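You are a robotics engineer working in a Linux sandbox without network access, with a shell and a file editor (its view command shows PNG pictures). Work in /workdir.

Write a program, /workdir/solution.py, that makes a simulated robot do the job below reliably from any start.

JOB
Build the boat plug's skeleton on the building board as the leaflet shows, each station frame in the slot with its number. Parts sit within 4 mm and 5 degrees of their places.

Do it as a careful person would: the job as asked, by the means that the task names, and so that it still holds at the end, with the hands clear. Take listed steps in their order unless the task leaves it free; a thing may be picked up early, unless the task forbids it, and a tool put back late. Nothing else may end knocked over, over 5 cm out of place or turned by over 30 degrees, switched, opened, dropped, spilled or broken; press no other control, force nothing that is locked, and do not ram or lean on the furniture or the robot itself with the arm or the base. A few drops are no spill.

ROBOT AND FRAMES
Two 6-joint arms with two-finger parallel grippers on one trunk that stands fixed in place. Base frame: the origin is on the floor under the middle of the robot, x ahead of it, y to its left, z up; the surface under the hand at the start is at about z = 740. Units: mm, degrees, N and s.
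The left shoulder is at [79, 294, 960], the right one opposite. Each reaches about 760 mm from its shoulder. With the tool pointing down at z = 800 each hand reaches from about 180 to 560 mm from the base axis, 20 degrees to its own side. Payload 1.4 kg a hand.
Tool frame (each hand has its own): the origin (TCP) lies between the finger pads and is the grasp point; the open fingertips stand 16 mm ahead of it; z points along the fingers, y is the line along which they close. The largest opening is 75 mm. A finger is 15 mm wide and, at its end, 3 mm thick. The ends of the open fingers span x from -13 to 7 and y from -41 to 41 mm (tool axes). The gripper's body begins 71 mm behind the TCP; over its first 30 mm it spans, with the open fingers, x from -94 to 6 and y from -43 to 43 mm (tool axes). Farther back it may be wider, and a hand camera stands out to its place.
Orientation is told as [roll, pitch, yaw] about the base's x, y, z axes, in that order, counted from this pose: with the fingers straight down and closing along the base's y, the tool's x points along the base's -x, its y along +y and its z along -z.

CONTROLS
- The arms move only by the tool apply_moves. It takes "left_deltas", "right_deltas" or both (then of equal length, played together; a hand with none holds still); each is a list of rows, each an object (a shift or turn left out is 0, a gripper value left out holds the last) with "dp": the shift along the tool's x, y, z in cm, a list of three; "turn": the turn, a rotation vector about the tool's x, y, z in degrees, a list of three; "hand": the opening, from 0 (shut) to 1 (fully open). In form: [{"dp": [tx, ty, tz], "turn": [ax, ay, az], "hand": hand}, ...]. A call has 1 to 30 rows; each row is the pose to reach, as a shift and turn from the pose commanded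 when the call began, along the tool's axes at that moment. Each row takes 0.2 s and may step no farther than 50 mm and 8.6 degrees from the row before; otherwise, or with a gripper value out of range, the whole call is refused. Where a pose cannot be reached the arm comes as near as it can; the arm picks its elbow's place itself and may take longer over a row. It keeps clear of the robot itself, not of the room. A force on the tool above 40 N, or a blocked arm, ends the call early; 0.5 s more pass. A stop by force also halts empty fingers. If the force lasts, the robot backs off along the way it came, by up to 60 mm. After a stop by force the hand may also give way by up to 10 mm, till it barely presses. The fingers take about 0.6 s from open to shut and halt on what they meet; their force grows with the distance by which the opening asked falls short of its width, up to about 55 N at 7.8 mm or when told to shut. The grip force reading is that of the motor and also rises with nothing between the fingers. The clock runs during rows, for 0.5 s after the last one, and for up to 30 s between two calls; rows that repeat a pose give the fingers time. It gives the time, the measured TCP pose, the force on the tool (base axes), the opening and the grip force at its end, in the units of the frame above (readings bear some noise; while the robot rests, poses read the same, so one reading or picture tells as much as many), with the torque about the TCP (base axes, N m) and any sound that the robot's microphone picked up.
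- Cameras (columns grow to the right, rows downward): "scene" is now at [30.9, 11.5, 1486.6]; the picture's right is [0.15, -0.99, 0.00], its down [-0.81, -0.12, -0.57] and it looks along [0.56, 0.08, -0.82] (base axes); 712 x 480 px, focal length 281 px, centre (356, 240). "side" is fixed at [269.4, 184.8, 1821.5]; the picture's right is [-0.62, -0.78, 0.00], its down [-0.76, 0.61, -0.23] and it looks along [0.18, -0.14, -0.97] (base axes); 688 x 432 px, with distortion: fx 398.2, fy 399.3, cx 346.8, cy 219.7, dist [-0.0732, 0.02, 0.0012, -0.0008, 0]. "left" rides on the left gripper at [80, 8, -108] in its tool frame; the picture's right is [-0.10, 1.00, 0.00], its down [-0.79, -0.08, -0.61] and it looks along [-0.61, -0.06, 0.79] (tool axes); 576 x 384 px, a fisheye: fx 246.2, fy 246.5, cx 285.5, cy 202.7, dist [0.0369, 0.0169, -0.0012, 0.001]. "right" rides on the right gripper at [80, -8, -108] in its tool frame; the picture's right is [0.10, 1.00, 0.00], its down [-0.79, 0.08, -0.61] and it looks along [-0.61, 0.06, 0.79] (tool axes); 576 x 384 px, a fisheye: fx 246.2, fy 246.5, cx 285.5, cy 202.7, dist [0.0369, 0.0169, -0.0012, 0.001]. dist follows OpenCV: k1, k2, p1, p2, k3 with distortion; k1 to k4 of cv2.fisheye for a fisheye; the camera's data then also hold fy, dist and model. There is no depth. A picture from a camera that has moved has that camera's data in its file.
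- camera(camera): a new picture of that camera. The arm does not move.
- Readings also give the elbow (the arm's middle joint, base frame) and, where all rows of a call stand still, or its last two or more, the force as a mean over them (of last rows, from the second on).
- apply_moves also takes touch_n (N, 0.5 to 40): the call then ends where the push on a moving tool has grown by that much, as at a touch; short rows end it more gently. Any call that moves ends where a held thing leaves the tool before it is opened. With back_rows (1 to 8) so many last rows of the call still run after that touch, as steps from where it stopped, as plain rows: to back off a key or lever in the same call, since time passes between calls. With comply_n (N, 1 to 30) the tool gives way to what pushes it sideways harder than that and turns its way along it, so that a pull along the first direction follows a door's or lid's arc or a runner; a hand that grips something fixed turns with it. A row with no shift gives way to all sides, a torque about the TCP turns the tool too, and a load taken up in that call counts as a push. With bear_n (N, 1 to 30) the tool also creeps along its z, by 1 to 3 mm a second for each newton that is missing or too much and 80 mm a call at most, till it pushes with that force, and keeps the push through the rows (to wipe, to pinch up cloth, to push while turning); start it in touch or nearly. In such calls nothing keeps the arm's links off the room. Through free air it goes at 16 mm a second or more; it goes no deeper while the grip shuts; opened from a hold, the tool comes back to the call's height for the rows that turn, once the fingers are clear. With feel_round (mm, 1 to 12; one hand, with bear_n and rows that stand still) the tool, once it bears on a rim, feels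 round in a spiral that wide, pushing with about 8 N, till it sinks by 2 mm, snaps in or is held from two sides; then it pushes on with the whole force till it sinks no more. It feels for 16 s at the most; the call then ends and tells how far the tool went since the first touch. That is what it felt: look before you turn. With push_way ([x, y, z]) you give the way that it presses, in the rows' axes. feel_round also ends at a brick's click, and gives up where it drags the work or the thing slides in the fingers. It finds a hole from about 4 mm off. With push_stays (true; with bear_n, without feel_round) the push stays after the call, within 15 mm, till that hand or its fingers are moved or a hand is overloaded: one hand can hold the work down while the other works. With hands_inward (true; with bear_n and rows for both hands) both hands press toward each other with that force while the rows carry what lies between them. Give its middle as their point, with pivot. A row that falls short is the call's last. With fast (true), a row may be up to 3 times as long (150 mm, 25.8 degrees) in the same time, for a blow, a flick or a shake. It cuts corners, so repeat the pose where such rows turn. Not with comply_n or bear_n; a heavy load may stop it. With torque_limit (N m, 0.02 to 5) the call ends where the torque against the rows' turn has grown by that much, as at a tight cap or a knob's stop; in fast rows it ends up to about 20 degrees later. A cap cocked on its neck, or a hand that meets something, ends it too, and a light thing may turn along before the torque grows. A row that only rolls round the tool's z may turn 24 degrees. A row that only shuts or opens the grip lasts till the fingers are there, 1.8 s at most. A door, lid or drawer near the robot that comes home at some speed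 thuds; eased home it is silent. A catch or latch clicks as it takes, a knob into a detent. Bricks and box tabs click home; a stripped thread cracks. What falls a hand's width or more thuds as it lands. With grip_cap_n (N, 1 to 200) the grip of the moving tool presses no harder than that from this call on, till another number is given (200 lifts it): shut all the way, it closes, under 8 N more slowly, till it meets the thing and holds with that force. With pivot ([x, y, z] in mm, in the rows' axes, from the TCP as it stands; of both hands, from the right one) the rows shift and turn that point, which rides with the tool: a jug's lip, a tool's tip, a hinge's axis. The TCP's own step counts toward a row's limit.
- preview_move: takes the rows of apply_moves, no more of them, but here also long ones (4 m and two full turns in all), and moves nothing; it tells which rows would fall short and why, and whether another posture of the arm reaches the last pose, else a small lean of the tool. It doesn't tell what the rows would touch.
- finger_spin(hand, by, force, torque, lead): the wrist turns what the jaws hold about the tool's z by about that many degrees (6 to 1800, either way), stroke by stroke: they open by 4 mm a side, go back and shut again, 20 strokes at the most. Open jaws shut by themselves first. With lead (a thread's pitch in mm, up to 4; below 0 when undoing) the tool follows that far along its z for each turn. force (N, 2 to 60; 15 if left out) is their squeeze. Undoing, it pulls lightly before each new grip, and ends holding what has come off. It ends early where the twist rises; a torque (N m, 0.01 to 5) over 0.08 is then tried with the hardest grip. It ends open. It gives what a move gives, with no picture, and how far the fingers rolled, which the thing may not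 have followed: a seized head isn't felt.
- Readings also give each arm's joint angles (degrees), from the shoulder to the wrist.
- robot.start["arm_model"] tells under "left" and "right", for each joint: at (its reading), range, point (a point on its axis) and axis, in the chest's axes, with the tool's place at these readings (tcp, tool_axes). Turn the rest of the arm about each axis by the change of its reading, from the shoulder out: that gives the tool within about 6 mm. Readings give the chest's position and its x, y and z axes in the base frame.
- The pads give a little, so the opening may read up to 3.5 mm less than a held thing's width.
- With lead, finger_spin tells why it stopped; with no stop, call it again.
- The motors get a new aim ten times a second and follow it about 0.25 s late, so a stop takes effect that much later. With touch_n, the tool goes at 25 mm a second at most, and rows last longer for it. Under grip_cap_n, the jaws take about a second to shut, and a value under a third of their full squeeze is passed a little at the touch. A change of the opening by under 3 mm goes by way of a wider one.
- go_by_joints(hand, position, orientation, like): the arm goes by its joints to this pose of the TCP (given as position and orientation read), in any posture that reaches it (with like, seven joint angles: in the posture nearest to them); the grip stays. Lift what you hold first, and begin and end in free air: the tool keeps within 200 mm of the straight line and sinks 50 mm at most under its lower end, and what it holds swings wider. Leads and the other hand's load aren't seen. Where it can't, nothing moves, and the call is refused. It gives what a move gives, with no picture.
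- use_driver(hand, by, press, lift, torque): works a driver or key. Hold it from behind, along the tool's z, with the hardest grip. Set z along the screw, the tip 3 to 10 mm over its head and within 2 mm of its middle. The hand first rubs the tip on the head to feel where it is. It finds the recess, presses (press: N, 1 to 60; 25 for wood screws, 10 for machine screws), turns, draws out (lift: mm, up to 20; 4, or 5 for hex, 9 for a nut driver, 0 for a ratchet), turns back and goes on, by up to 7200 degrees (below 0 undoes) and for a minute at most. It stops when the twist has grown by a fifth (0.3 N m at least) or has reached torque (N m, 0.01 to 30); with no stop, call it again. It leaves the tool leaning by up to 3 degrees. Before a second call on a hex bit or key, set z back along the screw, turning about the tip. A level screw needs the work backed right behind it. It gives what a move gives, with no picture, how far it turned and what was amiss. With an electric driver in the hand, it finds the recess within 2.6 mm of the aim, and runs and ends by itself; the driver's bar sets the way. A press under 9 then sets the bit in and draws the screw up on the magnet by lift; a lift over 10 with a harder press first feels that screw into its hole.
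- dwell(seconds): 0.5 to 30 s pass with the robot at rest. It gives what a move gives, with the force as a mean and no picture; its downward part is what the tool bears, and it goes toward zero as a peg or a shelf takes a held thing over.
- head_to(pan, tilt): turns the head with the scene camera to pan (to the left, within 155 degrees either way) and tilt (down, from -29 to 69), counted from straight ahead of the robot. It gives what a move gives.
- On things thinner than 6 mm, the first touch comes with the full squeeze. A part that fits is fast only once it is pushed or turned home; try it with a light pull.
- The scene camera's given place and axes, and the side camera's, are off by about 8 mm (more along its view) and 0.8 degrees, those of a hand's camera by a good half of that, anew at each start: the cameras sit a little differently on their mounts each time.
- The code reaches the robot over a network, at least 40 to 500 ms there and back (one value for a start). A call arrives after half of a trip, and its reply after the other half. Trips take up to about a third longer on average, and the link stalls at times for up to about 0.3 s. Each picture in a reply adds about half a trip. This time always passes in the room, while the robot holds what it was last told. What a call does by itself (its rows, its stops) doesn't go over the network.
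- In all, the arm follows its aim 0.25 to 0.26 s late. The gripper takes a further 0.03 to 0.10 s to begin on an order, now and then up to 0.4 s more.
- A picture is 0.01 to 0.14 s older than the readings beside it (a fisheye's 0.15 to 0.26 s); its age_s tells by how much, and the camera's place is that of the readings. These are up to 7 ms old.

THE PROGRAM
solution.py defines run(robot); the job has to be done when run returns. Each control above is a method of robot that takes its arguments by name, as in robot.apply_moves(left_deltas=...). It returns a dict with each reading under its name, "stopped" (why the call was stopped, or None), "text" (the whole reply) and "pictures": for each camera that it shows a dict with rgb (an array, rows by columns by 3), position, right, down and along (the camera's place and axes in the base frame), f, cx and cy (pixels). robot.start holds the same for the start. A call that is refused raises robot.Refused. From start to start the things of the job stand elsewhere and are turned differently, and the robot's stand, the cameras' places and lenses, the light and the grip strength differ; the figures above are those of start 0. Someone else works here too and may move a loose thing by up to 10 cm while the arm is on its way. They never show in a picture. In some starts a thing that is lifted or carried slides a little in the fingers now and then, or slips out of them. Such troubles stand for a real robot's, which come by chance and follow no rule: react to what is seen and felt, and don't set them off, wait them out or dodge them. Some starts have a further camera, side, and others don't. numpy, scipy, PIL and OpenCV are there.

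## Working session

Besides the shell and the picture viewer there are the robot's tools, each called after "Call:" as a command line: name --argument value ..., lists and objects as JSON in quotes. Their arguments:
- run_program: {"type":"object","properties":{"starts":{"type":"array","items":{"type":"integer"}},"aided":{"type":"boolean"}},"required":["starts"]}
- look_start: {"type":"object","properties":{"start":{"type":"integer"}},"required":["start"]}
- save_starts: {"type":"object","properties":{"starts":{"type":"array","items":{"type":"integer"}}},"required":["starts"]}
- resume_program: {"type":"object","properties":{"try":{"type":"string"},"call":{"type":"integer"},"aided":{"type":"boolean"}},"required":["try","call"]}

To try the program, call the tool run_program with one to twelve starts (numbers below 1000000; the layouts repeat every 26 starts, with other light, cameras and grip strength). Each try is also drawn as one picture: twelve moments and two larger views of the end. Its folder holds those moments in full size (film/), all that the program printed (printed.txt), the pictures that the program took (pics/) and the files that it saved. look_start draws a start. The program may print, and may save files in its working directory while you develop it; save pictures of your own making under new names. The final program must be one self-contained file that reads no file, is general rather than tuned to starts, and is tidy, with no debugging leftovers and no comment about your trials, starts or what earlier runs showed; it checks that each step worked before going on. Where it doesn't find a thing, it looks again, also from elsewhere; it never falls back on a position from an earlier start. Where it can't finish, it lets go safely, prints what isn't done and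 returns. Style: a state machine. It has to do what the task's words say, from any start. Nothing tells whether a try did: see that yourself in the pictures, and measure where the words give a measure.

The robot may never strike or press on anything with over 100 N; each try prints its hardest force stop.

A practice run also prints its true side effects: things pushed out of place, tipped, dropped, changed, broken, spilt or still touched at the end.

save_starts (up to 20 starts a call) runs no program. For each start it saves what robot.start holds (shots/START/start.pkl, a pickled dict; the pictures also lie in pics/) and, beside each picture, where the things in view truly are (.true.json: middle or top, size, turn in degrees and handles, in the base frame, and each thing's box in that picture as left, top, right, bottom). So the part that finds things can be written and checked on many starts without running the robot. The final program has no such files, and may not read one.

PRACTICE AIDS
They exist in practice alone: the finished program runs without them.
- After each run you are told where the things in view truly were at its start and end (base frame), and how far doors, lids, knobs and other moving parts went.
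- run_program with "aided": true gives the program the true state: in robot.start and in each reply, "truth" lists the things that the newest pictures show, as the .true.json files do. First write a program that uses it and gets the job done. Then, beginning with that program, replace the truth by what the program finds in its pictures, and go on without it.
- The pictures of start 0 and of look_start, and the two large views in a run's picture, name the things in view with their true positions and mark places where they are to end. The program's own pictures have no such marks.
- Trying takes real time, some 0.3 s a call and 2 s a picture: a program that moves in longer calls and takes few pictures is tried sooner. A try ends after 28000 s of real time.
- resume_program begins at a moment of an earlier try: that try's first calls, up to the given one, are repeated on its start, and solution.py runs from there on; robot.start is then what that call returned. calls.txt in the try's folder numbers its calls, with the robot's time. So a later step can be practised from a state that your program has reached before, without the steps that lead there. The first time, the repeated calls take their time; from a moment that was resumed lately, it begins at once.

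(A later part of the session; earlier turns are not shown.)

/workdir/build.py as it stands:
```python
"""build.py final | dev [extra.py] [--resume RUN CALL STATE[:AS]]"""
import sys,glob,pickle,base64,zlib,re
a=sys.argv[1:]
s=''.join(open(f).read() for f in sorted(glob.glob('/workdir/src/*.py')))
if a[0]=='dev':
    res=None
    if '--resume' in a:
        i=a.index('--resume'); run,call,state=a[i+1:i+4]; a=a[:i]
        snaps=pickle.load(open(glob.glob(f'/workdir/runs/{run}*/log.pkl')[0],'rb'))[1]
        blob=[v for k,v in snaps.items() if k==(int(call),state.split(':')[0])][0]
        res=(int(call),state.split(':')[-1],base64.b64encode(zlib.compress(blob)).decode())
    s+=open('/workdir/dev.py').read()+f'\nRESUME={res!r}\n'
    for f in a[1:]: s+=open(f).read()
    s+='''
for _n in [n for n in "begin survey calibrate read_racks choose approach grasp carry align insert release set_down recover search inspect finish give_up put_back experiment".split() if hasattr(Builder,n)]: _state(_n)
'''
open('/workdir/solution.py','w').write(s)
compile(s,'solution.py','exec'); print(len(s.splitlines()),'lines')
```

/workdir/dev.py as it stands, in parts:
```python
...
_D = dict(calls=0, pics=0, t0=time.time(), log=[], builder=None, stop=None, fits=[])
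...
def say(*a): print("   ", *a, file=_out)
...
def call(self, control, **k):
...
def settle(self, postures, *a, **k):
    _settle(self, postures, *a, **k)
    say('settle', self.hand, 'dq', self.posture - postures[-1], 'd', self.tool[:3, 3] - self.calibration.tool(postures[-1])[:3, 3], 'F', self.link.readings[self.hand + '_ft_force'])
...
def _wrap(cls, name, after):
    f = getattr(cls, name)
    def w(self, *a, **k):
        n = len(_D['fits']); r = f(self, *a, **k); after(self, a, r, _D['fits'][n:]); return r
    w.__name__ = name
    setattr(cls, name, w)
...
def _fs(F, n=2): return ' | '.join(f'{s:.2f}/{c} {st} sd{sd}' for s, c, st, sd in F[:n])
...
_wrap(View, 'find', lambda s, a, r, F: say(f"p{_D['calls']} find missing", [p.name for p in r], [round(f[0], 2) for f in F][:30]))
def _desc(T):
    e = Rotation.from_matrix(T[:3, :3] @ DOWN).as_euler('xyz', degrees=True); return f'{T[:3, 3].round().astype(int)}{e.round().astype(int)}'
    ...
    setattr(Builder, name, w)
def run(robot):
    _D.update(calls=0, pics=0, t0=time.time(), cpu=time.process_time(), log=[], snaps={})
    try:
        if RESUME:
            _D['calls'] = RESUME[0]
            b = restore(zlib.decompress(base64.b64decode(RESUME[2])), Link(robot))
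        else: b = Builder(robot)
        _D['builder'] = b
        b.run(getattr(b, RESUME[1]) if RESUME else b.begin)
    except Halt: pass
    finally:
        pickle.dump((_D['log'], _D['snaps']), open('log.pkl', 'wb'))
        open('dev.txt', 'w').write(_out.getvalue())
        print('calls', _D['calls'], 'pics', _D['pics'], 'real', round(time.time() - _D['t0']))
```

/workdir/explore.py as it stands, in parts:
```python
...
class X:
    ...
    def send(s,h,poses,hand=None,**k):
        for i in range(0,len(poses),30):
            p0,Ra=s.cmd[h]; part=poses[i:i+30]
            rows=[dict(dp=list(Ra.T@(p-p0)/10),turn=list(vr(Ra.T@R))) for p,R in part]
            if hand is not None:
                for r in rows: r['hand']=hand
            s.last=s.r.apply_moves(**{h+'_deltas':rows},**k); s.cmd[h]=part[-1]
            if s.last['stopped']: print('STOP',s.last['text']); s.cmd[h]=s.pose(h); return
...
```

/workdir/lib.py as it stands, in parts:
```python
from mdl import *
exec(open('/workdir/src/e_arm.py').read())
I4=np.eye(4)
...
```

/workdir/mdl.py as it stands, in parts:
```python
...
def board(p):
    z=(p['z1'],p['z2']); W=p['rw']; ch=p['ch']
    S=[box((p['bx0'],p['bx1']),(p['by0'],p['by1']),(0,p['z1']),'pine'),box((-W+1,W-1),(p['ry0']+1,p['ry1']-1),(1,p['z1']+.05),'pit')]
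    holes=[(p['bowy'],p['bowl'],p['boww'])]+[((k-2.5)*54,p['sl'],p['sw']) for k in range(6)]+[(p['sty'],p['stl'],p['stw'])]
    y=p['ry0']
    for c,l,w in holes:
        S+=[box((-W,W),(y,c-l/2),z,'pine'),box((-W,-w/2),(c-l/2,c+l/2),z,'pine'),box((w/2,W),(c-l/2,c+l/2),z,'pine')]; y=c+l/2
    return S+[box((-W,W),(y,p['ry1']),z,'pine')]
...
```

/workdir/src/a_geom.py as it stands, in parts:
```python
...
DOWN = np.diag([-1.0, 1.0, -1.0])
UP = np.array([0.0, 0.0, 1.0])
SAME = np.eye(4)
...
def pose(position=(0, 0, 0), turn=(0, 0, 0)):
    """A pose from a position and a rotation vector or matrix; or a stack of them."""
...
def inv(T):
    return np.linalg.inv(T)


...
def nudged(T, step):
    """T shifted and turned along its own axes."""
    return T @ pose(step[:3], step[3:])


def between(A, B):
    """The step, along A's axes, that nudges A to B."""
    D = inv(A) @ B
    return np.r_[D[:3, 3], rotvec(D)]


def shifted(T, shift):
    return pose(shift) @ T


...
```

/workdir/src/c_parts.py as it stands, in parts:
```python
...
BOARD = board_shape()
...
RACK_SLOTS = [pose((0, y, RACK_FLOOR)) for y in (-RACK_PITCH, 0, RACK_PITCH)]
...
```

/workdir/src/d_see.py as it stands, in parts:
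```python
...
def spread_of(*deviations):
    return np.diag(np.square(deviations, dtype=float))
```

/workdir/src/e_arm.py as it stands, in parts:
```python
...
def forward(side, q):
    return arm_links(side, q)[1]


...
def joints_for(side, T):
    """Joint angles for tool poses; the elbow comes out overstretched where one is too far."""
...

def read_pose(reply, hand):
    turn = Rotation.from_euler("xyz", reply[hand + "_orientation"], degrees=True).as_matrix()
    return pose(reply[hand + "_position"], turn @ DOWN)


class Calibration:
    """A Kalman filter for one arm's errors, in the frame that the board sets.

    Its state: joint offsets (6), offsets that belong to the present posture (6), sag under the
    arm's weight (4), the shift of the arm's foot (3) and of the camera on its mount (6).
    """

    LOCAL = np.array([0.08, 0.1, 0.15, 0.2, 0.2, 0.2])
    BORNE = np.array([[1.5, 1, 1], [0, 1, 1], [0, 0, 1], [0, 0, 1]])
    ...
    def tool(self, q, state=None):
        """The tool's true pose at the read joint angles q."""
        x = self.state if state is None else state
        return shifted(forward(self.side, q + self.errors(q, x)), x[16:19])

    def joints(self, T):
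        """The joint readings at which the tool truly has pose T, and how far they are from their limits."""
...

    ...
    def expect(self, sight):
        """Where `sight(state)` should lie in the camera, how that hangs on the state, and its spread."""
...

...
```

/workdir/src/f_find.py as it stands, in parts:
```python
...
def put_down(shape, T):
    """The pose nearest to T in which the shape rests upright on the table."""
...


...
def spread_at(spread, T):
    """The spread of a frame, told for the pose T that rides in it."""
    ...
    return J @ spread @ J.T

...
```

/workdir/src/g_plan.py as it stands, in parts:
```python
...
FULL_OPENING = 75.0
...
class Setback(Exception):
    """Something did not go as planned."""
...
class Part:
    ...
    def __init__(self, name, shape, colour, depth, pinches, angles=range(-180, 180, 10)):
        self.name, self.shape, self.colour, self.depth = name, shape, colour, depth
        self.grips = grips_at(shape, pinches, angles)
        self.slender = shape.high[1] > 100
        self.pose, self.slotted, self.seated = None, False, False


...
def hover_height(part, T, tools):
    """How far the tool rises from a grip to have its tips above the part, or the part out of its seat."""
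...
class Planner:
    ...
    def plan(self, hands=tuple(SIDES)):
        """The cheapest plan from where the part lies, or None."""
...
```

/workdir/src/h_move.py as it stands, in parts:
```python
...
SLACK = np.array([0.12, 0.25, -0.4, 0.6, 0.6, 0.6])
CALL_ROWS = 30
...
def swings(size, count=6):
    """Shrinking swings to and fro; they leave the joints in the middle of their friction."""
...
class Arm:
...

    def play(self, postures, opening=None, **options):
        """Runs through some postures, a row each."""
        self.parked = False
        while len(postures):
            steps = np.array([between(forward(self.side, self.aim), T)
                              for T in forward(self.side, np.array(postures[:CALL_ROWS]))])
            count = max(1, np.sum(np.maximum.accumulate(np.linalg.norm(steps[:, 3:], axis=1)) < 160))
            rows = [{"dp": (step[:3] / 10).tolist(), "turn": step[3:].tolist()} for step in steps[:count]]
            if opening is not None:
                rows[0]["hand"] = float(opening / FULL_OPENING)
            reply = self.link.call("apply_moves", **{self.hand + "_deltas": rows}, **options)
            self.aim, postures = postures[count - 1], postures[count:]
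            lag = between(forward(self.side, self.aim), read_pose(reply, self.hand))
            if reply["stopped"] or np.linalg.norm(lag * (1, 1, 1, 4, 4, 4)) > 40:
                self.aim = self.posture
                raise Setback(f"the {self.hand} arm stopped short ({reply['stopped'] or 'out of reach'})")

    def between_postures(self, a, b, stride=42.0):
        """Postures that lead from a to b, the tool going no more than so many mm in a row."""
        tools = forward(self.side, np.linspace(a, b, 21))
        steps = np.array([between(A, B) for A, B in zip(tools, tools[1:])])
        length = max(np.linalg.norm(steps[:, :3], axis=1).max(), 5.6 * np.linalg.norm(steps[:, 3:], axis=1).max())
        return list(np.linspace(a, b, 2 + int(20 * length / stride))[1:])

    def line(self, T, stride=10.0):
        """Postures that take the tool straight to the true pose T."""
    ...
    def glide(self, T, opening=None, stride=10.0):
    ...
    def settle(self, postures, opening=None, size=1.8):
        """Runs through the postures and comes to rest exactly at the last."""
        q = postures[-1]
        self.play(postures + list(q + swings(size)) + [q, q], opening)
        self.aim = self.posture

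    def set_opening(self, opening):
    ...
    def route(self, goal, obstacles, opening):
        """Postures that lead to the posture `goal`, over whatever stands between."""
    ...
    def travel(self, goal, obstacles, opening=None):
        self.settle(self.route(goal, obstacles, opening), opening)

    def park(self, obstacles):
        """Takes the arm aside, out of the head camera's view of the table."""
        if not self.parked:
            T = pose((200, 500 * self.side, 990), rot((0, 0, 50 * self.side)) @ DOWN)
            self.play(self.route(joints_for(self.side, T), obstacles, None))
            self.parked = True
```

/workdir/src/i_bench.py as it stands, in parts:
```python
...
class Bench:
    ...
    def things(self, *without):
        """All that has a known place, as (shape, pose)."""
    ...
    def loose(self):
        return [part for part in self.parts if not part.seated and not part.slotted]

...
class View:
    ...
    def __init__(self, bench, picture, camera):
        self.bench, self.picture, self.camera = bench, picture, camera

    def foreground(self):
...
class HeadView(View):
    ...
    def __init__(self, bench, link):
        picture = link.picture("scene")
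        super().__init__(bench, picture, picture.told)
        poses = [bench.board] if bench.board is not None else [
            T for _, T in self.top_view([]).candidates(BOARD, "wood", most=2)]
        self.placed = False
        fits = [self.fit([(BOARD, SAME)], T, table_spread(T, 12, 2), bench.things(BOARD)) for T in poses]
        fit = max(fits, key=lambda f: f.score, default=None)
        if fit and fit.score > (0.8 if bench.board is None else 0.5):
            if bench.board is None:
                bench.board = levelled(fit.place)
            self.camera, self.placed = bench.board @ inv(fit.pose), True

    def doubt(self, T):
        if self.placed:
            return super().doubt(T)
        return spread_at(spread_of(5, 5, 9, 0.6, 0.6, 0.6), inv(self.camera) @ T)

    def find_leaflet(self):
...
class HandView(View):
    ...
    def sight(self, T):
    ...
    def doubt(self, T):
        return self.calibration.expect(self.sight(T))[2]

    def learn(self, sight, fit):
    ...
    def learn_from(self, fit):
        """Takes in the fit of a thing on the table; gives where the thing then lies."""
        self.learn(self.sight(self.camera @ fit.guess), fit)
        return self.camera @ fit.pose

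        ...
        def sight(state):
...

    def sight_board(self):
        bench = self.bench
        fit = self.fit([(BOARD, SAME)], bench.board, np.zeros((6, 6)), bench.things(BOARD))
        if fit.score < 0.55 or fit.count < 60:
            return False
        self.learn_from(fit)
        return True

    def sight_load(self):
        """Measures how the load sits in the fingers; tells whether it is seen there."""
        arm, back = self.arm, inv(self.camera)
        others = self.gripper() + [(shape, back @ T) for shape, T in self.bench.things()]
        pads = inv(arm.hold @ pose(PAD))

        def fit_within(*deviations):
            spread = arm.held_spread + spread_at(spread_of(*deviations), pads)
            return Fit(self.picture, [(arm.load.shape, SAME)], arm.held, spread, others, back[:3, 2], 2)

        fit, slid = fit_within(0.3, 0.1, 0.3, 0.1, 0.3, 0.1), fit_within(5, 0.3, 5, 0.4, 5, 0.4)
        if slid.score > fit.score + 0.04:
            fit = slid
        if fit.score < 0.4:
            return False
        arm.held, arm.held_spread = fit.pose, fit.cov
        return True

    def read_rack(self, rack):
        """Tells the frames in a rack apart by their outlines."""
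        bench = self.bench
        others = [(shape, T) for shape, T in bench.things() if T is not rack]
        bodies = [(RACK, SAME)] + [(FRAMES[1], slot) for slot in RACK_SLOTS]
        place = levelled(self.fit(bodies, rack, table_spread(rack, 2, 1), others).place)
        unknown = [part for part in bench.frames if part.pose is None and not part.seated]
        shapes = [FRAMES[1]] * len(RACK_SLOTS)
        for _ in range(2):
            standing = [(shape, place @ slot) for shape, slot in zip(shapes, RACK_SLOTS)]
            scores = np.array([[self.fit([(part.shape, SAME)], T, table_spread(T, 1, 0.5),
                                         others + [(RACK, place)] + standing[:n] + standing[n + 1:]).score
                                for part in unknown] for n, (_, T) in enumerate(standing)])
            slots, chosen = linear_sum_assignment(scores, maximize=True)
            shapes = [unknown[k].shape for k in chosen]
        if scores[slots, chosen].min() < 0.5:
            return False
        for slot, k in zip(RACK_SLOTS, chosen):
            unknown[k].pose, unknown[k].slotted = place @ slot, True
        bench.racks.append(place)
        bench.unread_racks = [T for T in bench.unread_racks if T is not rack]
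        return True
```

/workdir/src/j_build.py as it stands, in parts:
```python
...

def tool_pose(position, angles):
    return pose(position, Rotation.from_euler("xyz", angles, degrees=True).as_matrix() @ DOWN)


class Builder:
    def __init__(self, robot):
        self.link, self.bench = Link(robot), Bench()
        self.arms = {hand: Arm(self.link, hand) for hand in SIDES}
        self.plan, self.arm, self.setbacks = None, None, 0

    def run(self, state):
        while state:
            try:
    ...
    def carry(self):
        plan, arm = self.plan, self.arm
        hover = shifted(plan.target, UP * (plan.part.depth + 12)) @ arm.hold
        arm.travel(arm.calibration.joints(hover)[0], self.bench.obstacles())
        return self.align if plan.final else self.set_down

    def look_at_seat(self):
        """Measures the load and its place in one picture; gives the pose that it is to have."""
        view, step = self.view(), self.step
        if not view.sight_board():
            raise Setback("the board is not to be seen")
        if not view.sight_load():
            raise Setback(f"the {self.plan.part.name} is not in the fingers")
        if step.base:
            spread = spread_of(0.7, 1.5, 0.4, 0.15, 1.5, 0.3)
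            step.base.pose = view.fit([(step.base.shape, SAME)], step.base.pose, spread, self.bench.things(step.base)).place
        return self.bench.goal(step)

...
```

```bash
cd /workdir; d=$(ls -d runs/* | tail -1); echo $d; cat $d/dev.txt
```

```text
runs/012_start0
[49] t=135 experiment bow block cpu=0 real=0
    posture [11.67 60.17 42.11 69.57 91.01 10.47]
    dwell 0 t=138.1 lag [-0.01 -0.28  0.61  0.39 -0.01 -0.02] [2.3, 0.5, -0.4]
    dwell 0 t=139.3 lag [-0.01 -0.29  0.58  0.37 -0.01 -0.02] [1.2, 0.7, -1.5]
    dwell 0 t=140.5 lag [-0.01 -0.29  0.54  0.32 -0.01 -0.02] [1.3, 0.2, -0.5]
    dwell 0 t=141.8 lag [-0.01 -0.37  0.39  0.26 -0.01 -0.02] [1.5, 0.8, -0.3]
    dwell 0 t=143.0 lag [-0.01 -0.19  0.72  0.51 -0.03 -0.02] [2.0, -0.7, -1.3]
    same 0 t=143.9 lag [-0.01 -0.19  0.7   0.48 -0.03 -0.02] [1.7, -0.5, -1.3]
    same 0 t=144.8 lag [-0.01 -0.19  0.68  0.46 -0.03 -0.02] [0.8, -0.3, -0.4]
    same 0 t=145.7 lag [-0.01 -0.23  0.57  0.4  -0.03 -0.02] [1.8, 0.1, -1.0]
    same 0 t=146.7 lag [-0.01 -0.23  0.57  0.4  -0.03 -0.02] [1.6, 0.4, -0.5]
    same 0 t=147.6 lag [-0.01 -0.23  0.55  0.37 -0.03 -0.02] [2.1, 0.9, -0.5]
    dwell 0 t=148.8 lag [-0.02 -0.24  0.46  0.3  -0.03 -0.03] [1.3, -0.4, -0.4]
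    dwell 0 t=150.0 lag [-0.02 -0.24  0.43  0.27 -0.03 -0.03] [2.0, 1.3, 0.1]
    dwell 0 t=151.2 lag [-0.02 -0.24  0.41  0.25 -0.03 -0.03] [2.2, -0.1, -0.8]
    step 2 t=152.2 lag [0.15 0.47 1.03 1.   0.8  0.62] [-1.9, -0.4, 0.0]
    dwell 2 t=153.4 lag [0.05 0.4  0.87 0.64 0.52 0.32] [0.2, -0.3, -0.5]
    dwell 2 t=154.6 lag [0.06 0.46 1.01 0.72 0.52 0.33] [-1.0, 0.7, 0.6]
    dwell 2 t=155.8 lag [0.06 0.51 1.12 0.78 0.52 0.33] [-0.5, -0.5, 0.5]
    dwell 2 t=157.1 lag [0.06 0.51 1.14 0.81 0.52 0.33] [0.5, 0.1, 0.0]
    step -2 t=158.0 lag [-0.04 -0.25  0.6  -0.51 -1.17 -1.14] [2.9, 0.1, 0.1]
    dwell -2 t=159.2 lag [ 0.06  0.01  1.11  0.24 -0.55 -0.53] [4.7, 1.5, -1.0]
    dwell -2 t=160.4 lag [ 0.06  0.01  1.09  0.22 -0.55 -0.53] [4.6, 0.8, -0.1]
    dwell -2 t=161.7 lag [ 0.06  0.01  1.07  0.2  -0.55 -0.53] [3.6, 1.2, -0.4]
    dwell -2 t=162.9 lag [ 0.05  0.    1.06  0.19 -0.54 -0.44] [3.6, 0.7, -0.8]
    ramp 0 t=165.2 lag [0.01 0.72 1.37 0.95 0.5  0.32] [-4.2, -0.4, -0.2]
    dwell 0 t=166.9 lag [0.05 0.66 1.34 0.89 0.51 0.25] [-3.3, -1.4, -0.5]
    ramp 0.3 t=169.3 lag [-0.05  0.28  0.57  0.37  0.15  0.34] [-0.5, 0.2, 0.5]
    dwell 0.3 t=171.0 lag [-0.05  0.32  0.68  0.44  0.15  0.34] [-2.5, -0.4, -1.5]
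    ramp 0.6 t=173.3 lag [-0.01  0.66  1.68  0.76  0.34  0.47] [-4.1, -0.8, -1.2]
    dwell 0.6 t=175.1 lag [-0.02  0.61  1.58  0.71  0.34  0.46] [-2.4, -0.9, -0.2]
    ramp 2 t=177.4 lag [0.01 0.76 1.32 0.92 0.41 0.57] [-1.0, -0.8, 0.0]
    dwell 2 t=179.1 lag [0.   0.81 1.45 1.   0.41 0.57] [-2.0, -0.2, -0.8]
    ramp 0 t=181.5 lag [-0.15 -0.42  0.25 -0.38 -0.72 -0.77] [3.8, 2.2, 0.0]
    dwell 0 t=183.2 lag [-0.14 -0.41  0.24 -0.39 -0.71 -0.76] [3.6, 0.5, 0.2]
    ramp -0.3 t=185.5 lag [-0.09  0.09  1.35  0.22 -0.53 -0.81] [0.5, 0.8, -0.6]
    dwell -0.3 t=187.2 lag [-0.09  0.    1.14  0.09 -0.53 -0.8 ] [0.8, 1.3, -1.0]
    ramp -0.6 t=189.6 lag [-0.23 -0.29  0.69 -0.17 -0.85 -0.94] [0.2, 0.0, -0.8]
    dwell -0.6 t=191.3 lag [-0.23 -0.38  0.45 -0.32 -0.85 -0.94] [-0.2, 0.0, -0.7]
```

```bash
cd /workdir; cat > x2.py <<'EOF'
def report(self,tag):
    goal=self.look_at_seat(); e=between(goal,self.arm.load_pose); say('>>>>',tag,e,self.link.readings[self.arm.hand+'_ft_force'],self.link.readings['t']); return goal,e
def posts(arm,goal,steps):
    return list(arm.calibration.joints(np.array([nudged(goal,s)@arm.hold for s in steps]))[0])
def experiment(self):
    arm=self.arm; part=self.plan.part; D=16.7
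    goal=self.bench.goal(self.step)
    for mode in MODES:
      for off in OFFS:
        o=np.array([off[0],off[1],0,0,0,off[2]]); z=np.array([0,0,1,0,0,0.])
        arm.settle(arm.line(nudged(goal,o+z*(D+4))@arm.hold))
        try:
          if mode=='dither':
            P=posts(arm,goal,[o+z*h for h in np.r_[np.linspace(D+2,D-7,12),[D-7]*8]])
            arm.play([q+SLACK*1.7*(-1)**(k//2) for k,q in enumerate(P)]+P[-1:])
          if mode=='spiral':
            S=[o+z*h for h in np.linspace(D+2,D-7,4)]+[o+z*(D-7)+np.r_[r*np.cos(a),r*np.sin(a),0,0,0,0] for r,a in zip(np.linspace(2.5,7,24),np.arange(24)*np.pi/3)]+[o+z*(D-7)]*2
            arm.play(posts(arm,goal,S))
          if mode=='feel':
            arm.play(posts(arm,goal,[o+z*h for h in (D+1,D-1,D-2)]))
            r=self.link.call('apply_moves',**{arm.hand+'_deltas':[{'dp':[0,0,0]}]*3},bear_n=10,feel_round=4,push_way=list(-arm.tool[2,:3])); say(r['text'][:300].split('\n')[0:2],r['stopped']); arm.aim=arm.posture
        except Setback as e: say(e)
        goal,e=report(self,f'{mode} {off}')
        arm.glide(shifted(arm.tool,UP*(D+6-e[2])),stride=5)
Builder.experiment=experiment
MODES=('dither','spiral','feel'); OFFS=((0,0,0),(1.5,0,0),(-1,1.5,.5),(-1,-1.5,-1))
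EOF
python3 build.py dev x2.py --resume 010 49 insert:experiment
```

```text
1783 lines
```

Call:
resume_program --try "010_start0" --call 49

```text
start 0: the program ran to its end; ended at 319 s after 52 calls; force stops 0; side effects: hull bow is still touched; picture: runs/013_start0/film.png
truly, at the start (base frame, mm): first station frame middle [540.0, -345.0, 782.0], turned -90.0 degrees; second station frame middle [540.0, 295.0, 786.0], turned -90.0 degrees; third station frame middle [540.0, -395.0, 789.0], turned -90.0 degrees; fourth station frame middle [540.0, 395.0, 789.0], turned -90.0 degrees; fifth station frame middle [540.0, -295.0, 788.0], turned -90.0 degrees; sixth station frame middle [540.0, 345.0, 784.0], turned -90.0 degrees; stern block middle [371.0, 304.0, 773.0], turned 173.0 degrees; bow block middle [279.0, -297.0, 773.0], turned -154.0 degrees; curved stringer middle [369.0, 0.0, 747.0], turned -90.0 degrees; curved stringer middle [305.0, -2.0, 747.0], turned -91.0 degrees; keel fin middle [366.0, -382.0, 767.0], turned -58.0 degrees; rudder middle [441.0, 438.0, 761.0], turned -173.0 degrees; keel batten middle [427.0, 29.0, 760.0], turned 93.0 degrees
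truly, at the end (base frame, mm): first station frame middle [540.0, -345.0, 782.0], turned -90.0 degrees; second station frame middle [540.0, 295.0, 786.0], turned -90.0 degrees; third station frame middle [540.0, -395.0, 789.0], turned -90.0 degrees; fourth station frame middle [540.0, 395.0, 789.0], turned -90.0 degrees; fifth station frame middle [540.0, -295.0, 788.0], turned -90.0 degrees; sixth station frame middle [540.0, 345.0, 784.0], turned -90.0 degrees; stern block middle [371.0, 304.0, 773.0], turned 173.0 degrees; bow block middle [539.0, -193.0, 801.0], turned -91.0 degrees; curved stringer middle [369.0, 0.0, 747.0], turned -90.0 degrees; curved stringer middle [305.0, -2.0, 747.0], turned -91.0 degrees; keel fin middle [366.0, -382.0, 767.0], turned -58.0 degrees; rudder middle [441.0, 438.0, 761.0], turned -173.0 degrees; keel batten middle [427.0, 29.0, 760.0], turned 93.0 degrees; leaflet middle [791.0, -14.0, 873.0], turned -96.0 degrees; foam offcut middle [870.0, -490.0, 765.0], turned -82.0 degrees
[101] calls 101 pics 12 real 243
```

```bash
cd /workdir; d=$(ls -d runs/* | tail -1); echo $d; grep -v -e ' board ' -e ' load ' $d/dev.txt | cut -c1-330
```

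```text
runs/013_start0
[49] t=135 experiment bow block cpu=0 real=0
    settle right dq [ 0.04 -0.04  0.48 -0.    0.1   0.04] d [-2.11 -0.34 -1.74] F [-2.1, -1.7, 0.1]
    >>>> dither (0, 0, 0) [ 0.14  0.14  7.85  0.23 -0.13  0.19] [3.6, 1.3, 0.0] 143.7
    settle right dq [-0.01 -0.15  0.31 -0.62 -0.03  0.13] d [ 1.49  0.45 -0.13] F [-0.3, 0.0, 0.1]
    >>>> dither (1.5, 0, 0) [-0.   -0.09  7.86  0.16  0.44  0.09] [4.1, 0.7, 0.5] 154.4
    settle right dq [ 0.09  0.03 -0.38  0.39  0.12 -0.07] d [-0.07  0.36  1.35] F [-3.7, -0.7, -0.5]
    >>>> dither (-1, 1.5, 0.5) [-4.1  -0.08 16.98  0.01  0.47  0.64] [-4.4, -1.0, 9.3] 165.0
    settle right dq [-0.04  0.19 -0.24  0.2  -0.01  0.04] d [-0.12 -0.27 -0.52] F [-2.2, -0.9, -1.0]
    >>>> dither (-1, -1.5, -1) [-3.56 -2.31 17.25  0.07  0.13 -0.75] [-2.6, -1.0, 10.4] 175.7
    settle right dq [ 0.01 -0.47  1.14 -0.38 -0.22 -0.02] d [-2.73  0.13 -1.04] F [1.1, 0.0, 0.5]
    >>>> spiral (0, 0, 0) [ 0.88 -0.06 10.09  0.38  0.19 -0.3 ] [-1.2, 0.2, 0.0] 188.1
    settle right dq [ 0.03  0.43 -0.41  0.07  0.1  -0.  ] d [ 0.6   0.07 -1.81] F [-1.4, 0.1, -1.6]
    >>>> spiral (1.5, 0, 0) [ 0.32  0.02 11.73  0.44  0.42 -0.08] [2.1, 0.2, -1.0] 200.5
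    settle right dq [-0.03  0.15 -0.23  0.19  0.03  0.03] d [ 0.02 -0.35 -0.22] F [1.9, 0.5, -0.7]
    >>>> spiral (-1, 1.5, 0.5) [ 0.54  0.49 13.61 -0.01 -0.11  0.34] [0.2, -0.9, 0.0] 212.9
    settle right dq [ 0.01 -0.1  -0.3   0.2   0.12  0.07] d [ 0.9  -0.07  2.18] F [-1.2, 0.4, 0.0]
    >>>> spiral (-1, -1.5, -1) [-3.18 -1.06 17.59  0.36  0.34 -1.  ] [1.1, 0.1, 10.0] 225.3
    settle right dq [ 0.1  -0.09  0.53 -0.3   0.03 -0.03] d [-1.2   0.56 -1.58] F [-1.7, -0.2, -0.6]
    ['t: 251.2', 'left_position: [200.9, 500.9, 989.3]'] None
    >>>> feel (0, 0, 0) [ 0.37  0.22 -0.3   0.06 -0.74  0.01] [-3.0, -1.1, 8.5] 251.2
    settle right dq [ 0.12  0.55  0.76 -0.99  0.32  0.12] d [-0.77  0.08 -7.89] F [-1.2, -0.7, 0.1]
    ['t: 276.9', 'left_position: [200.9, 500.8, 989.4]'] None
    >>>> feel (1.5, 0, 0) [ 0.26  0.5  -0.32 -0.19 -0.64  0.14] [1.6, -1.2, 10.5] 276.9
    settle right dq [-0.    0.3   0.4  -0.71  0.14  0.11] d [ 0.44 -0.25 -4.2 ] F [1.0, -0.5, 3.1]
    STOPPED stopped in row 3 (right hand): it sank and bears again, or is held from two sides; the commanded pose is now the measured one
    ['t: 291.0', 'left_position: [200.9, 500.8, 989.4]'] stopped in row 3 (right hand): it sank and bears again, or is held from two sides; the commanded pose is now the measured one
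    >>>> feel (-1, 1.5, 0.5) [ 0.07  0.27 -0.27 -0.46  0.1   0.33] [1.5, -0.1, 5.0] 291.0
    settle right dq [-0.06 -0.27  0.73 -0.68 -0.05 -0.17] d [ 0.03 -0.46 -0.92] F [0.3, 0.6, 0.1]
    ['t: 316.9', 'left_position: [200.9, 500.8, 989.4]'] None
    >>>> feel (-1, -1.5, -1) [ 0.59  0.26 -0.4   0.11 -0.79 -0.85] [-3.3, -1.8, 7.2] 316.9
```

```bash
cd /workdir; cat > x2.py <<'EOF'
def report(self,tag):
    goal=self.look_at_seat(); e=between(goal,self.arm.load_pose); say('>>>>',tag,e,self.link.readings[self.arm.hand+'_ft_force'],self.link.readings['t']); return goal,e
def posts(arm,goal,steps):
    return list(arm.calibration.joints(np.array([nudged(goal,s)@arm.hold for s in steps]))[0])
def extra(r): return [l for l in r['text'].split('\n') if not l.startswith(('left','right_','chest','head'))]
def anchor(self):
    arm=self.arm; T=forward(arm.side,arm.aim)
    r=self.link.call('go_by_joints',hand=arm.hand,position=T[:3,3].tolist(),orientation=Rotation.from_matrix(T[:3,:3]@DOWN).as_euler('xyz',degrees=True).tolist()); say('anchor',extra(r),arm.posture-arm.aim)
def ff(arm,P,hold=3,**k):
    last=arm.posture; out=[]; s=np.zeros(6)
    for q in P:
        d=q-last; s=np.where(np.abs(d)>.06,np.sign(d),s); last=np.where(np.abs(d)>.06,q,last); out.append(q+s*SL)
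    arm.play(out+out[-1:]*hold,**k); q=P[-1]
    say('ff',s,'dq',arm.posture-q,'dj',np.delete(arm.link.readings[arm.hand+'_joint angles'],2)-q,'d',arm.tool[:3,3]-arm.calibration.tool(q)[:3,3],arm.link.readings['t'])
SL=np.array([.08,.33,.33,.55,.55,.55])
def experiment(self):
    arm=self.arm; part=self.plan.part; D=16.7
    goal=self.bench.goal(self.step)
    arm.glide(shifted(arm.tool,UP*50)); say(self.link.readings['t']); anchor(self)
    rng=np.random.default_rng(0)
    for k in range(4):
        ff(arm,arm.line(shifted(goal,(rng.uniform(-90,0),rng.uniform(-60,60),rng.uniform(70,110)))@arm.hold,30))
        ff(arm,arm.line(shifted(goal,UP*(D+12))@arm.hold,20))
        ff(arm,arm.line(shifted(goal,UP*(D+3))@arm.hold,4))
    r=self.link.call('apply_moves',**{arm.hand+'_deltas':[{'dp':[0,0,0]}]*10},bear_n=5,push_way=list(-arm.tool[2,:3])); say(extra(r)); report(self,'bear')
    r=self.link.call('apply_moves',**{arm.hand+'_deltas':[{'dp':[0,0,0]}]*3},bear_n=8,feel_round=3,push_way=list(-arm.tool[2,:3])); say(extra(r)); report(self,'feel')
Builder.experiment=experiment
EOF
python3 build.py dev x2.py --resume 010 49 insert:experiment
```

```text
1784 lines
```

Call:
resume_program --try "010_start0" --call 49

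```text
start 0: the program ran to its end; ended at 184 s after 18 calls; force stops 0; side effects: hull bow is still touched; picture: runs/014_start0/film.png
truly, at the start (base frame, mm): first station frame middle [540.0, -345.0, 782.0], turned -90.0 degrees; second station frame middle [540.0, 295.0, 786.0], turned -90.0 degrees; third station frame middle [540.0, -395.0, 789.0], turned -90.0 degrees; fourth station frame middle [540.0, 395.0, 789.0], turned -90.0 degrees; fifth station frame middle [540.0, -295.0, 788.0], turned -90.0 degrees; sixth station frame middle [540.0, 345.0, 784.0], turned -90.0 degrees; stern block middle [371.0, 304.0, 773.0], turned 173.0 degrees; bow block middle [279.0, -297.0, 773.0], turned -154.0 degrees; curved stringer middle [369.0, 0.0, 747.0], turned -90.0 degrees; curved stringer middle [305.0, -2.0, 747.0], turned -91.0 degrees; keel fin middle [366.0, -382.0, 767.0], turned -58.0 degrees; rudder middle [441.0, 438.0, 761.0], turned -173.0 degrees; keel batten middle [427.0, 29.0, 760.0], turned 93.0 degrees
truly, at the end (base frame, mm): first station frame middle [540.0, -345.0, 782.0], turned -90.0 degrees; second station frame middle [540.0, 295.0, 786.0], turned -90.0 degrees; third station frame middle [540.0, -395.0, 789.0], turned -90.0 degrees; fourth station frame middle [540.0, 395.0, 789.0], turned -90.0 degrees; fifth station frame middle [540.0, -295.0, 788.0], turned -90.0 degrees; sixth station frame middle [540.0, 345.0, 784.0], turned -90.0 degrees; stern block middle [371.0, 304.0, 773.0], turned 173.0 degrees; bow block middle [540.0, -193.0, 791.0], turned -90.0 degrees; curved stringer middle [369.0, 0.0, 747.0], turned -90.0 degrees; curved stringer middle [305.0, -2.0, 747.0], turned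 -91.0 degrees; keel fin middle [366.0, -382.0, 767.0], turned -58.0 degrees; rudder middle [441.0, 438.0, 761.0], turned -173.0 degrees; keel batten middle [427.0, 29.0, 760.0], turned 93.0 degrees; leaflet middle [791.0, -14.0, 873.0], turned -96.0 degrees; foam offcut middle [870.0, -490.0, 765.0], turned -82.0 degrees
[67] calls 67 pics 2 real 70
```

```bash
cd /workdir; d=$(ls -d runs/* | tail -1); echo $d; grep -v -e ' board ' -e ' load ' $d/dev.txt | cut -c1-630
```

```text
runs/014_start0
[49] t=135 experiment bow block cpu=0 real=0
    137.4
    anchor ['t: 138.3'] [-0.02  0.69 -1.68  0.69  0.07  0.08]
    ff [-1. -1.  1. -1. -1. -1.] dq [-0.12  0.21  0.21 -0.05 -0.19 -0.04] dj [-0.11  0.16  0.32 -0.1  -0.18 -0.06] d [-0.99 -0.58 -2.51] 140.1
    ff [ 1.  1. -1.  1.  1.  1.] dq [ 0.05  0.02 -0.17  0.33  0.34 -0.06] dj [-0.01 -0.05 -0.02  0.22  0.29 -0.12] d [-0.56 -0.76  0.57] 142.2
    ff [ 0.  1.  1. -1. -1. -1.] dq [-0.02  0.34  0.03  0.05 -0.03 -0.22] dj [-0.01  0.37 -0.04  0.02 -0.01 -0.22] d [-1.11 -0.46 -2.94] 143.9
    ff [ 1. -1.  1.  1.  1.  1.] dq [ 0.01 -0.29  0.64 -0.    0.06 -0.15] dj [-0.04 -0.24  0.5   0.1   0.06 -0.15] d [-2.53 -1.03 -0.76] 146.3
    ff [-1.  1. -1.  1. -1. -1.] dq [-0.03 -0.46  0.76 -0.29 -0.01  0.06] dj [-0.01 -0.35  0.58 -0.18 -0.01  0.08] d [-1.16 -0.37  0.5 ] 149.0
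    ff [ 0.  1.  1. -1.  1.  1.] dq [-0.05  0.18 -0.14  0.18  0.03 -0.06] dj [-0.01  0.17 -0.24  0.22  0.09 -0.02] d [-0.42 -0.67 -0.92] 150.7
    ff [ 1. -1. -1.  1.  1.  1.] dq [ 0.16 -0.08 -0.17  0.2   0.28  0.26] dj [ 0.17 -0.07 -0.11  0.15  0.29  0.22] d [-0.17  0.65  1.36] 152.7
    ff [-1.  1. -1. -1. -1. -1.] dq [ 0.03  0.09 -0.22 -0.45  0.12  0.2 ] dj [-0.01 -0.05 -0.02 -0.58  0.09  0.18] d [2.63 0.61 0.16] 155.0
    ff [-1.  1.  1. -1.  1.  1.] dq [ 0.01  0.05  0.44 -0.83  0.25 -0.02] dj [-0.01  0.07  0.46 -0.78  0.29 -0.02] d [ 1.47 -0.37 -2.34] 156.9
    ff [ 1.  1. -1.  1.  1.  1.] dq [ 0.02 -0.66  1.74 -0.53  0.11  0.25] dj [ 0.03 -0.55  1.73 -0.49  0.05  0.18] d [-3.05 -0.77 -2.02] 159.0
    ff [-1. -1.  1. -1. -1. -1.] dq [-0.23 -0.13  0.7  -0.3  -0.29 -0.13] dj [-0.21 -0.25  0.88 -0.38 -0.31 -0.12] d [-1.35 -1.5  -1.95] 160.9
    ff [ 1.  1.  1. -1.  1.  1.] dq [-0.05  0.38 -0.03 -0.54  0.   -0.07] dj [-0.01  0.27  0.16 -0.58 -0.01 -0.02] d [ 1.58 -0.19 -3.07] 162.8
    ['t: 165.5', "right joints allow a turn about the tool's z of: [110.0, -130.0]"]
    >>>> bear [ 0.19 -0.32 -0.26  0.08 -0.06 -0.21] [0.1, 0.3, 1.9] 165.5
    ['t: 183.3', "right joints allow a turn about the tool's z of: [110.0, -130.0]", 'the right tool went since the first touch: [0.6, 0.0, -0.1]']
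    >>>> feel [ 0.77 -0.42 -0.79  0.37  0.23 -0.43] [1.0, 2.0, 12.6] 183.3
```

```bash
cd /workdir; python3 - <<'EOF'
s=open('/workdir/src/h_move.py').read()
old=s[s.index("    def play(self"):s.index("    def between_postures")]
new='''    def send(self, postures, opening=None, **options):
        """Runs one call's rows; tells why the call was stopped, if it was."""
        steps = [between(forward(self.side, self.aim), T) for T in forward(self.side, np.array(postures))]
        rows = [{"dp": (step[:3] / 10).tolist(), "turn": step[3:].tolist()} for step in steps]
        if opening is not None:
            rows[0]["hand"] = float(opening / FULL_OPENING)
        stopped = self.link.call("apply_moves", **{self.hand + "_deltas": rows}, **options)["stopped"]
        self.aim, self.parked = self.posture if stopped else postures[-1], False
        return stopped

    def play(self, postures, opening=None):
        """Runs through some postures, a row each."""
        while len(postures):
            turns = np.abs(np.diff([self.aim, *postures[:CALL_ROWS]], axis=0)).sum(1).cumsum()
            count = max(1, np.sum(turns < 170))
            stopped = self.send(postures[:count], opening)
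            postures = postures[count:]
            lag = between(forward(self.side, self.aim), forward(self.side, self.posture))
            if stopped or np.linalg.norm(lag * (1, 1, 1, 4, 4, 4)) > 45:
                self.aim = self.posture
                raise Setback(f"the {self.hand} arm stopped short ({stopped or 'out of reach'})")

    def take_reading_for_aim(self, share):
        """Where the tool has come to rest, it tells of the position that was asked for."""
        T = forward(self.side, self.aim)
        self.aim = joints_for(self.side, shifted(T, share * (forward(self.side, self.posture) - T)[:3, 3]))

'''
s=s.replace(old,new)
s=s.replace('''        self.play(postures + list(q + swings(size)) + [q, q], opening)
        self.aim = self.posture
''','''        self.play(postures + list(q + swings(size)) + [q], opening)
        self.take_reading_for_aim(0.5)

    def press(self, force, offsets, **options):
        """Bears straight down while the joints go through some offsets."""
        down = -self.tool[2, :3]
        self.send(list(self.aim + offsets), bear_n=force, push_way=down.tolist(), **options)
        self.take_reading_for_aim(1)
''')
s=s.replace('''        self.settle(self.route(goal, obstacles, opening), opening)
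''','''        self.play(self.route(goal, obstacles, opening) + [goal] * 3, opening)
''')
old=s[s.index("            T = pose((200, 500"):]
new='''            position, angles = [200, 500 * self.side, 990], [0, 0, 50 * self.side]
            self.play(self.route(joints_for(self.side, tool_pose(position, angles)), obstacles, None))
            self.link.call("go_by_joints", hand=self.hand, position=position, orientation=angles)
            self.parked = True


'''
s=s.replace(old,new)
open('/workdir/src/h_move.py','w').write(s)

s=open('/workdir/src/e_arm.py').read()
old=s[s.index("def read_pose"):s.index("class Calibration")]
new='''def tool_pose(position, angles):
    return pose(position, Rotation.from_euler("xyz", angles, degrees=True).as_matrix() @ DOWN)


def read_pose(reply, hand):
    return tool_pose(reply[hand + "_position"], reply[hand + "_orientation"])


'''
s=s.replace(old,new)
open('/workdir/src/e_arm.py','w').write(s)

s=open('/workdir/src/i_bench.py').read()
old=s[s.index("    def sight_board"):s.index("    def sight_load")]
new='''    def sight_board(self, pressed=False):
        """Places the camera by the board. An arm that presses is bent, and learns nothing from it."""
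        bench = self.bench
        bend = spread_at(spread_of(3, 3, 4, 0.7, 0.7, 0.7), inv(self.camera) @ bench.board) * pressed
        fit = self.fit([(BOARD, SAME)], bench.board, bend, bench.things(BOARD))
        if fit.score < 0.55 or fit.count < 60:
            return False
        if not pressed:
            self.learn_from(fit)
        self.camera, self.placed = bench.board @ inv(fit.pose), True
        return True

'''
s=s.replace(old,new)
s=s.replace('''        self.bench, self.picture, self.camera = bench, picture, camera
''','''        self.bench, self.picture, self.camera, self.placed = bench, picture, camera, False
''').replace('''        self.placed = False
        fits = [self.fit([(BOARD''','''        fits = [self.fit([(BOARD''')
s=s.replace('''        return [part for part in self.parts if not part.seated and not part.slotted]''','''        """The parts that should stand free on the table."""
        return [part for part in self.parts if not part.seated and not part.slotted
                and (part not in self.frames or len(self.racks) * len(RACK_SLOTS) == len(self.frames))]''')
open('/workdir/src/i_bench.py','w').write(s)

s=open('/workdir/src/j_build.py').read()
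s=s[:s.index("def tool_pose")]+s[s.index("class Builder"):]
old=s[s.index("    def look_at_seat"):s.index("def run(robot)")]
new='''    def look_at_seat(self, pressed=False):
        """Measures the load and its place in one picture; gives both their poses."""
        view, step = self.view(), self.step
        if not view.sight_board(pressed):
            raise Setback("the board is not to be seen")
        if not view.sight_load():
            raise Setback(f"the {self.plan.part.name} is not in the fingers")
        if step.base:
            view.sight_seated(step.base)
        return view.camera @ self.arm.held, self.bench.goal(step)

    def align(self):
        """Brings the load just over its seat."""
        arm, part = self.arm, self.plan.part
        _, goal = self.look_at_seat()
        arm.settle(arm.line(shifted(goal, UP * (part.depth + 3)) @ arm.hold))
        return self.insert

    def insert(self):
        """Bears the load down into its seat, feeling for the way in if it does not go at once."""
        arm, part = self.arm, self.plan.part
        self.attempts += 1
        if self.attempts == 1:
            arm.press(5, np.zeros((10 + part.depth // 4, 6)))
        else:
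            arm.press(8, np.zeros((3, 6)), feel_round=3)
        for _ in range(2):
            T, goal = self.look_at_seat(pressed=True)
            heights = carry(inv(goal) @ T, part.foot)[:, 2]
            if heights.max() < 1.6:
                return self.release
            if heights.max() > part.depth - 3:
                break
            arm.press(8, swings(2.5, 6))
        arm.glide(shifted(arm.tool, UP * (part.depth + 8 - heights.min())), stride=5)
        if self.attempts > 4:
            raise Setback(f"the {part.name} does not go in")
        return self.align

    def set_down(self):
        """Stands the load on the table, to take it anew from there."""
        arm = self.arm
        self.view().sight_load()
        arm.settle(arm.line(shifted(self.plan.target, UP * 3) @ arm.hold), size=1.4)
        arm.press(3, np.zeros((5, 6)))
        return self.release

    def release(self):
        """Lets go, rises, and checks that the part has stayed."""
        arm, part, final = self.arm, self.plan.part, self.plan.final
        tool = arm.tool
        part.pose = self.bench.goal(self.step) if final else put_down(part.shape, arm.load_pose)
        arm.load = None
        arm.set_opening(min(self.plan.grip.width + 12, FULL_OPENING))
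        arm.glide(shifted(tool, UP * hover_height(part, part.pose, tool)), stride=8)
        if not final:
            return self.choose
        view = self.view()
        if not view.sight_board() or not view.sight_seated(part):
            raise Setback(f"the {part.name} is not in its place")
        part.seated, self.step.filled = True, part
        return self.survey

    def recover(self):
        return None


'''
s=s.replace(old,new)
s=s.replace("        return self.align if plan.final","        self.attempts = 0\n        return self.align if plan.final").replace("self.plan, self.arm, self.setbacks = None, None, 0","self.plan, self.arm, self.setbacks, self.attempts = None, None, 0, 0")
open('/workdir/src/j_build.py','w').write(s)

s=open('/workdir/src/i_bench.py').read()
s=s.replace('''    def read_rack''','''    def sight_seated(self, part):
        """Measures where a part sits that has only the play of its seat."""
        spread = spread_of(1, 1.5, 1, *((0.3, 2, 0.3) if part.slender else (1.5, 1.5, 1.5)))
        fit = self.fit([(part.shape, SAME)], part.pose, spread, self.bench.things(part))
        if fit.score > 0.45:
            part.pose = fit.place
        return fit.score > 0.45

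    def read_rack''')
s=s.replace('''        return self.calibration.expect(self.sight(T))[2]
''','''        if self.placed:
            return spread_of(0.2, 0.2, 0.2, 0.1, 0.1, 0.1)
        return self.calibration.expect(self.sight(T))[2]
''')
s=s.replace('''        self.learn(self.sight(self.camera @ fit.guess), fit)
''','''        if not self.placed:
            self.learn(self.sight(self.camera @ fit.guess), fit)
''')
open('/workdir/src/i_bench.py','w').write(s)
s=open('/workdir/src/g_plan.py').read()
s=s.replace('''        self.slender = shape''','''        self.foot = shape.vertices[shape.vertices[:, 2] < 0.1]
        self.slender = shape''')
open('/workdir/src/g_plan.py','w').write(s)
s=open('/workdir/dev.py').read()
s=s.replace("def _desc(T)","""_wrap(HandView, 'sight_seated', lambda s, a, r, F: say(f"p{_D['calls']} seated", a[0].name, _fs(F)))
_wrap(Builder, 'look_at_seat', lambda s, a, r, F: say('>>>> at', between(r[1], r[0]), 'F', s.link.readings[s.arm.hand + '_ft_force']))
def _desc(T)""")
open('/workdir/dev.py','w').write(s)
EOF
python3 build.py dev
```

```text
1831 lines
```

```bash
cd /workdir; python3 - <<'EOF'
s=open('/workdir/src/i_bench.py').read()
s=s.replace('''        if not pressed:
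            self.learn_from(fit)
        self.camera, self.placed = bench.board @ inv(fit.pose), True
''','''        if pressed:
            self.camera, self.placed = bench.board @ inv(fit.pose), True
        else:
            self.learn_from(fit)
''').replace('''        if not self.placed:
            self.learn(self.sight(self.camera @ fit.guess), fit)
''','''        self.learn(self.sight(self.camera @ fit.guess), fit)
''')
open('/workdir/src/i_bench.py','w').write(s)
EOF
python3 build.py dev; cat > show.sh <<'EOF'
#!/bin/bash
# show.sh RUN [from-call]: condensed dev log
d=$(ls -d runs/${1}* | tail -1); echo $d
awk -v f=${2:-0} -v t=${3:-99999} '/^\[/{c=substr($1,2)+0} c>=f&&c<=t' $d/dev.txt | sed -E 's/ sd\[[^]]*\]//g; s/  +/ /g; s/ cpu=[0-9]+//; s/\[ /[/g'
EOF
chmod +x show.sh
```

```text
1831 lines
```

Call:
run_program --starts '[0]'

```text
start 0: the program ran to its end; ended at 205 s after 99 calls; force stops 0; side effects: none; picture: runs/015_start0/film.png
truly, at the start (base frame, mm): first station frame middle [540.0, -345.0, 782.0], turned -90.0 degrees; second station frame middle [540.0, 295.0, 786.0], turned -90.0 degrees; third station frame middle [540.0, -395.0, 789.0], turned -90.0 degrees; fourth station frame middle [540.0, 395.0, 789.0], turned -90.0 degrees; fifth station frame middle [540.0, -295.0, 788.0], turned -90.0 degrees; sixth station frame middle [540.0, 345.0, 784.0], turned -90.0 degrees; stern block middle [371.0, 304.0, 773.0], turned 173.0 degrees; bow block middle [279.0, -297.0, 773.0], turned -154.0 degrees; curved stringer middle [369.0, 0.0, 747.0], turned -90.0 degrees; curved stringer middle [305.0, -2.0, 747.0], turned -91.0 degrees; keel fin middle [366.0, -382.0, 767.0], turned -58.0 degrees; rudder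 middle [441.0, 438.0, 761.0], turned -173.0 degrees; keel batten middle [427.0, 29.0, 760.0], turned 93.0 degrees
truly, at the end (base frame, mm): first station frame middle [101.0, 209.0, 52.0], turned -98.0 degrees; second station frame middle [540.0, 295.0, 786.0], turned -90.0 degrees; third station frame middle [540.0, -395.0, 789.0], turned -90.0 degrees; fourth station frame middle [540.0, 395.0, 789.0], turned -90.0 degrees; fifth station frame middle [540.0, -295.0, 788.0], turned -90.0 degrees; sixth station frame middle [540.0, 345.0, 784.0], turned -90.0 degrees; stern block middle [540.0, 183.0, 791.0], turned -90.0 degrees; bow block middle [540.0, -192.0, 791.0], turned -90.0 degrees; curved stringer middle [369.0, 0.0, 747.0], turned -90.0 degrees; curved stringer middle [305.0, -2.0, 747.0], turned -91.0 degrees; keel fin middle [366.0, -382.0, 767.0], turned -58.0 degrees; rudder middle [441.0, 438.0, 761.0], turned -173.0 degrees; keel batten middle [427.0, 29.0, 760.0], turned 93.0 degrees
[99] Setback: the frame 1 is not where it was.
[99] calls 99 pics 27 real 222
```

```bash
cd /workdir; ./show.sh 015 25 | grep -v -e ' board ' -e ' load ' -e settle| cut -c1-150
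```

```text
runs/015_start0
[29] t=59 read_racks real=59
 p31 rack True [[0.26, 0.37, 0.83, 0.73, 0.4, 0.29], [0.77, 0.42, 0.38, 0.39, 0.43, 0.35], [0.6, 0.52, 0.46, 0.46, 0.8, 0.42]]
 p35 rack True [[0.74, 0.69, 0.6], [0.27, 0.17, 0.75], [0.47, 0.84, 0.3]]
[35] t=72 choose real=71
 plan bow block right 1.1 final [281 -302 787][0 -10 -64] [542 -202 804][0 -10 -1]
[35] t=72 approach bow block real=71
 p40 confirm bow block 0.77/101 [0.1 0.76 -0.19 -0.04 -0.1 -0.24] | 0.13/109 [-1.17 -1.8 -0.12 0.03 0.01 -1.09]
[40] t=82 grasp bow block real=81
[45] t=92 carry bow block real=90
[47] t=98 align bow block real=96
 >>>> at [1.08 -2.42 31.61 -0.65 -0.59 -0.65] F [-0.8, -0.7, 0.5]
[49] t=102 insert bow block real=101
 >>>> at [0.22 0.44 -0.35 0.27 -0.4 -0.01] F [2.2, 0.5, 11.0]
[51] t=105 release bow block real=107
 p54 seated bow block 0.92/101 [0.35 0.56 -0.23 -0.07 -0.12 -0.08]
[54] t=110 survey bow block real=111
 p58 find missing [] [0.93, 0.63, 0.98, 0.18, 0.98, 0.21, 0.98, 0.93, 0.95, 0.69, 0.96, 0.65]
[58] t=116 calibrate bow block real=118
[58] t=116 read_racks bow block real=118
[58] t=116 choose bow block real=118
 plan stern block left 1.1 final [380 298 793][0 -10 -97] [546 174 810][0 -10 -1]
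[58] t=116 approach stern block real=118
 p61 confirm stern block 0.94/136 [0.74 0.52 -1.21 0.1 0.01 0.18] | 0.68/137 [-0.32 0.37 -0.47 0.18 0.04 0.27]
[61] t=124 grasp stern block real=124
[66] t=133 carry stern block real=133
[68] t=140 align stern block real=140
 >>>> at [-0.71 -1.08 32.5 -0.4 0.09 -0.87] F [-0.5, -0.1, -0.4]
[70] t=144 insert stern block real=146
 >>>> at [-0.45 -0.05 -0.08 0.16 0.19 0.02] F [0.5, 0.1, 6.8]
[72] t=148 release stern block real=152
 p75 seated stern block 0.96/128 [-0.37 -0.02 -0.18 0. 0.52 0.01]
[75] t=152 survey stern block real=156
 p79 find missing [] [0.98, 0.18, 0.98, 0.17, 0.98, 0.93, 0.95, 0.68, 0.97, 0.65]
[79] t=159 calibrate stern block real=163
[79] t=159 read_racks stern block real=163
[79] t=159 choose stern block real=163
 plan frame 1 right 24.6 RELAY [539 -354 800][0 -20 -1] [264 207 791][0 -20 89]
[79] t=159 approach frame 1 real=163
 p81 confirm frame 1 0.75/113 [-0.22 -0.29 -0.31 -0.09 0.05 0. ]
[81] t=164 grasp frame 1 real=167
[86] t=174 carry frame 1 real=179
[88] t=182 set_down frame 1 real=190
[91] t=188 release frame 1 real=202
[93] t=191 choose frame 1 real=205
 plan frame 1 left 6.1 final [262 208 792][0 -10 89] [546 126 809][0 -10 -1]
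[93] t=191 approach frame 1 real=205
 p99 confirm frame 1 0.03/179 [-0.91 4.99 0.07 -0.05 0. 1.04]
Setback: the frame 1 is not where it was.
[99] t=205 recover frame 1 real=222
```

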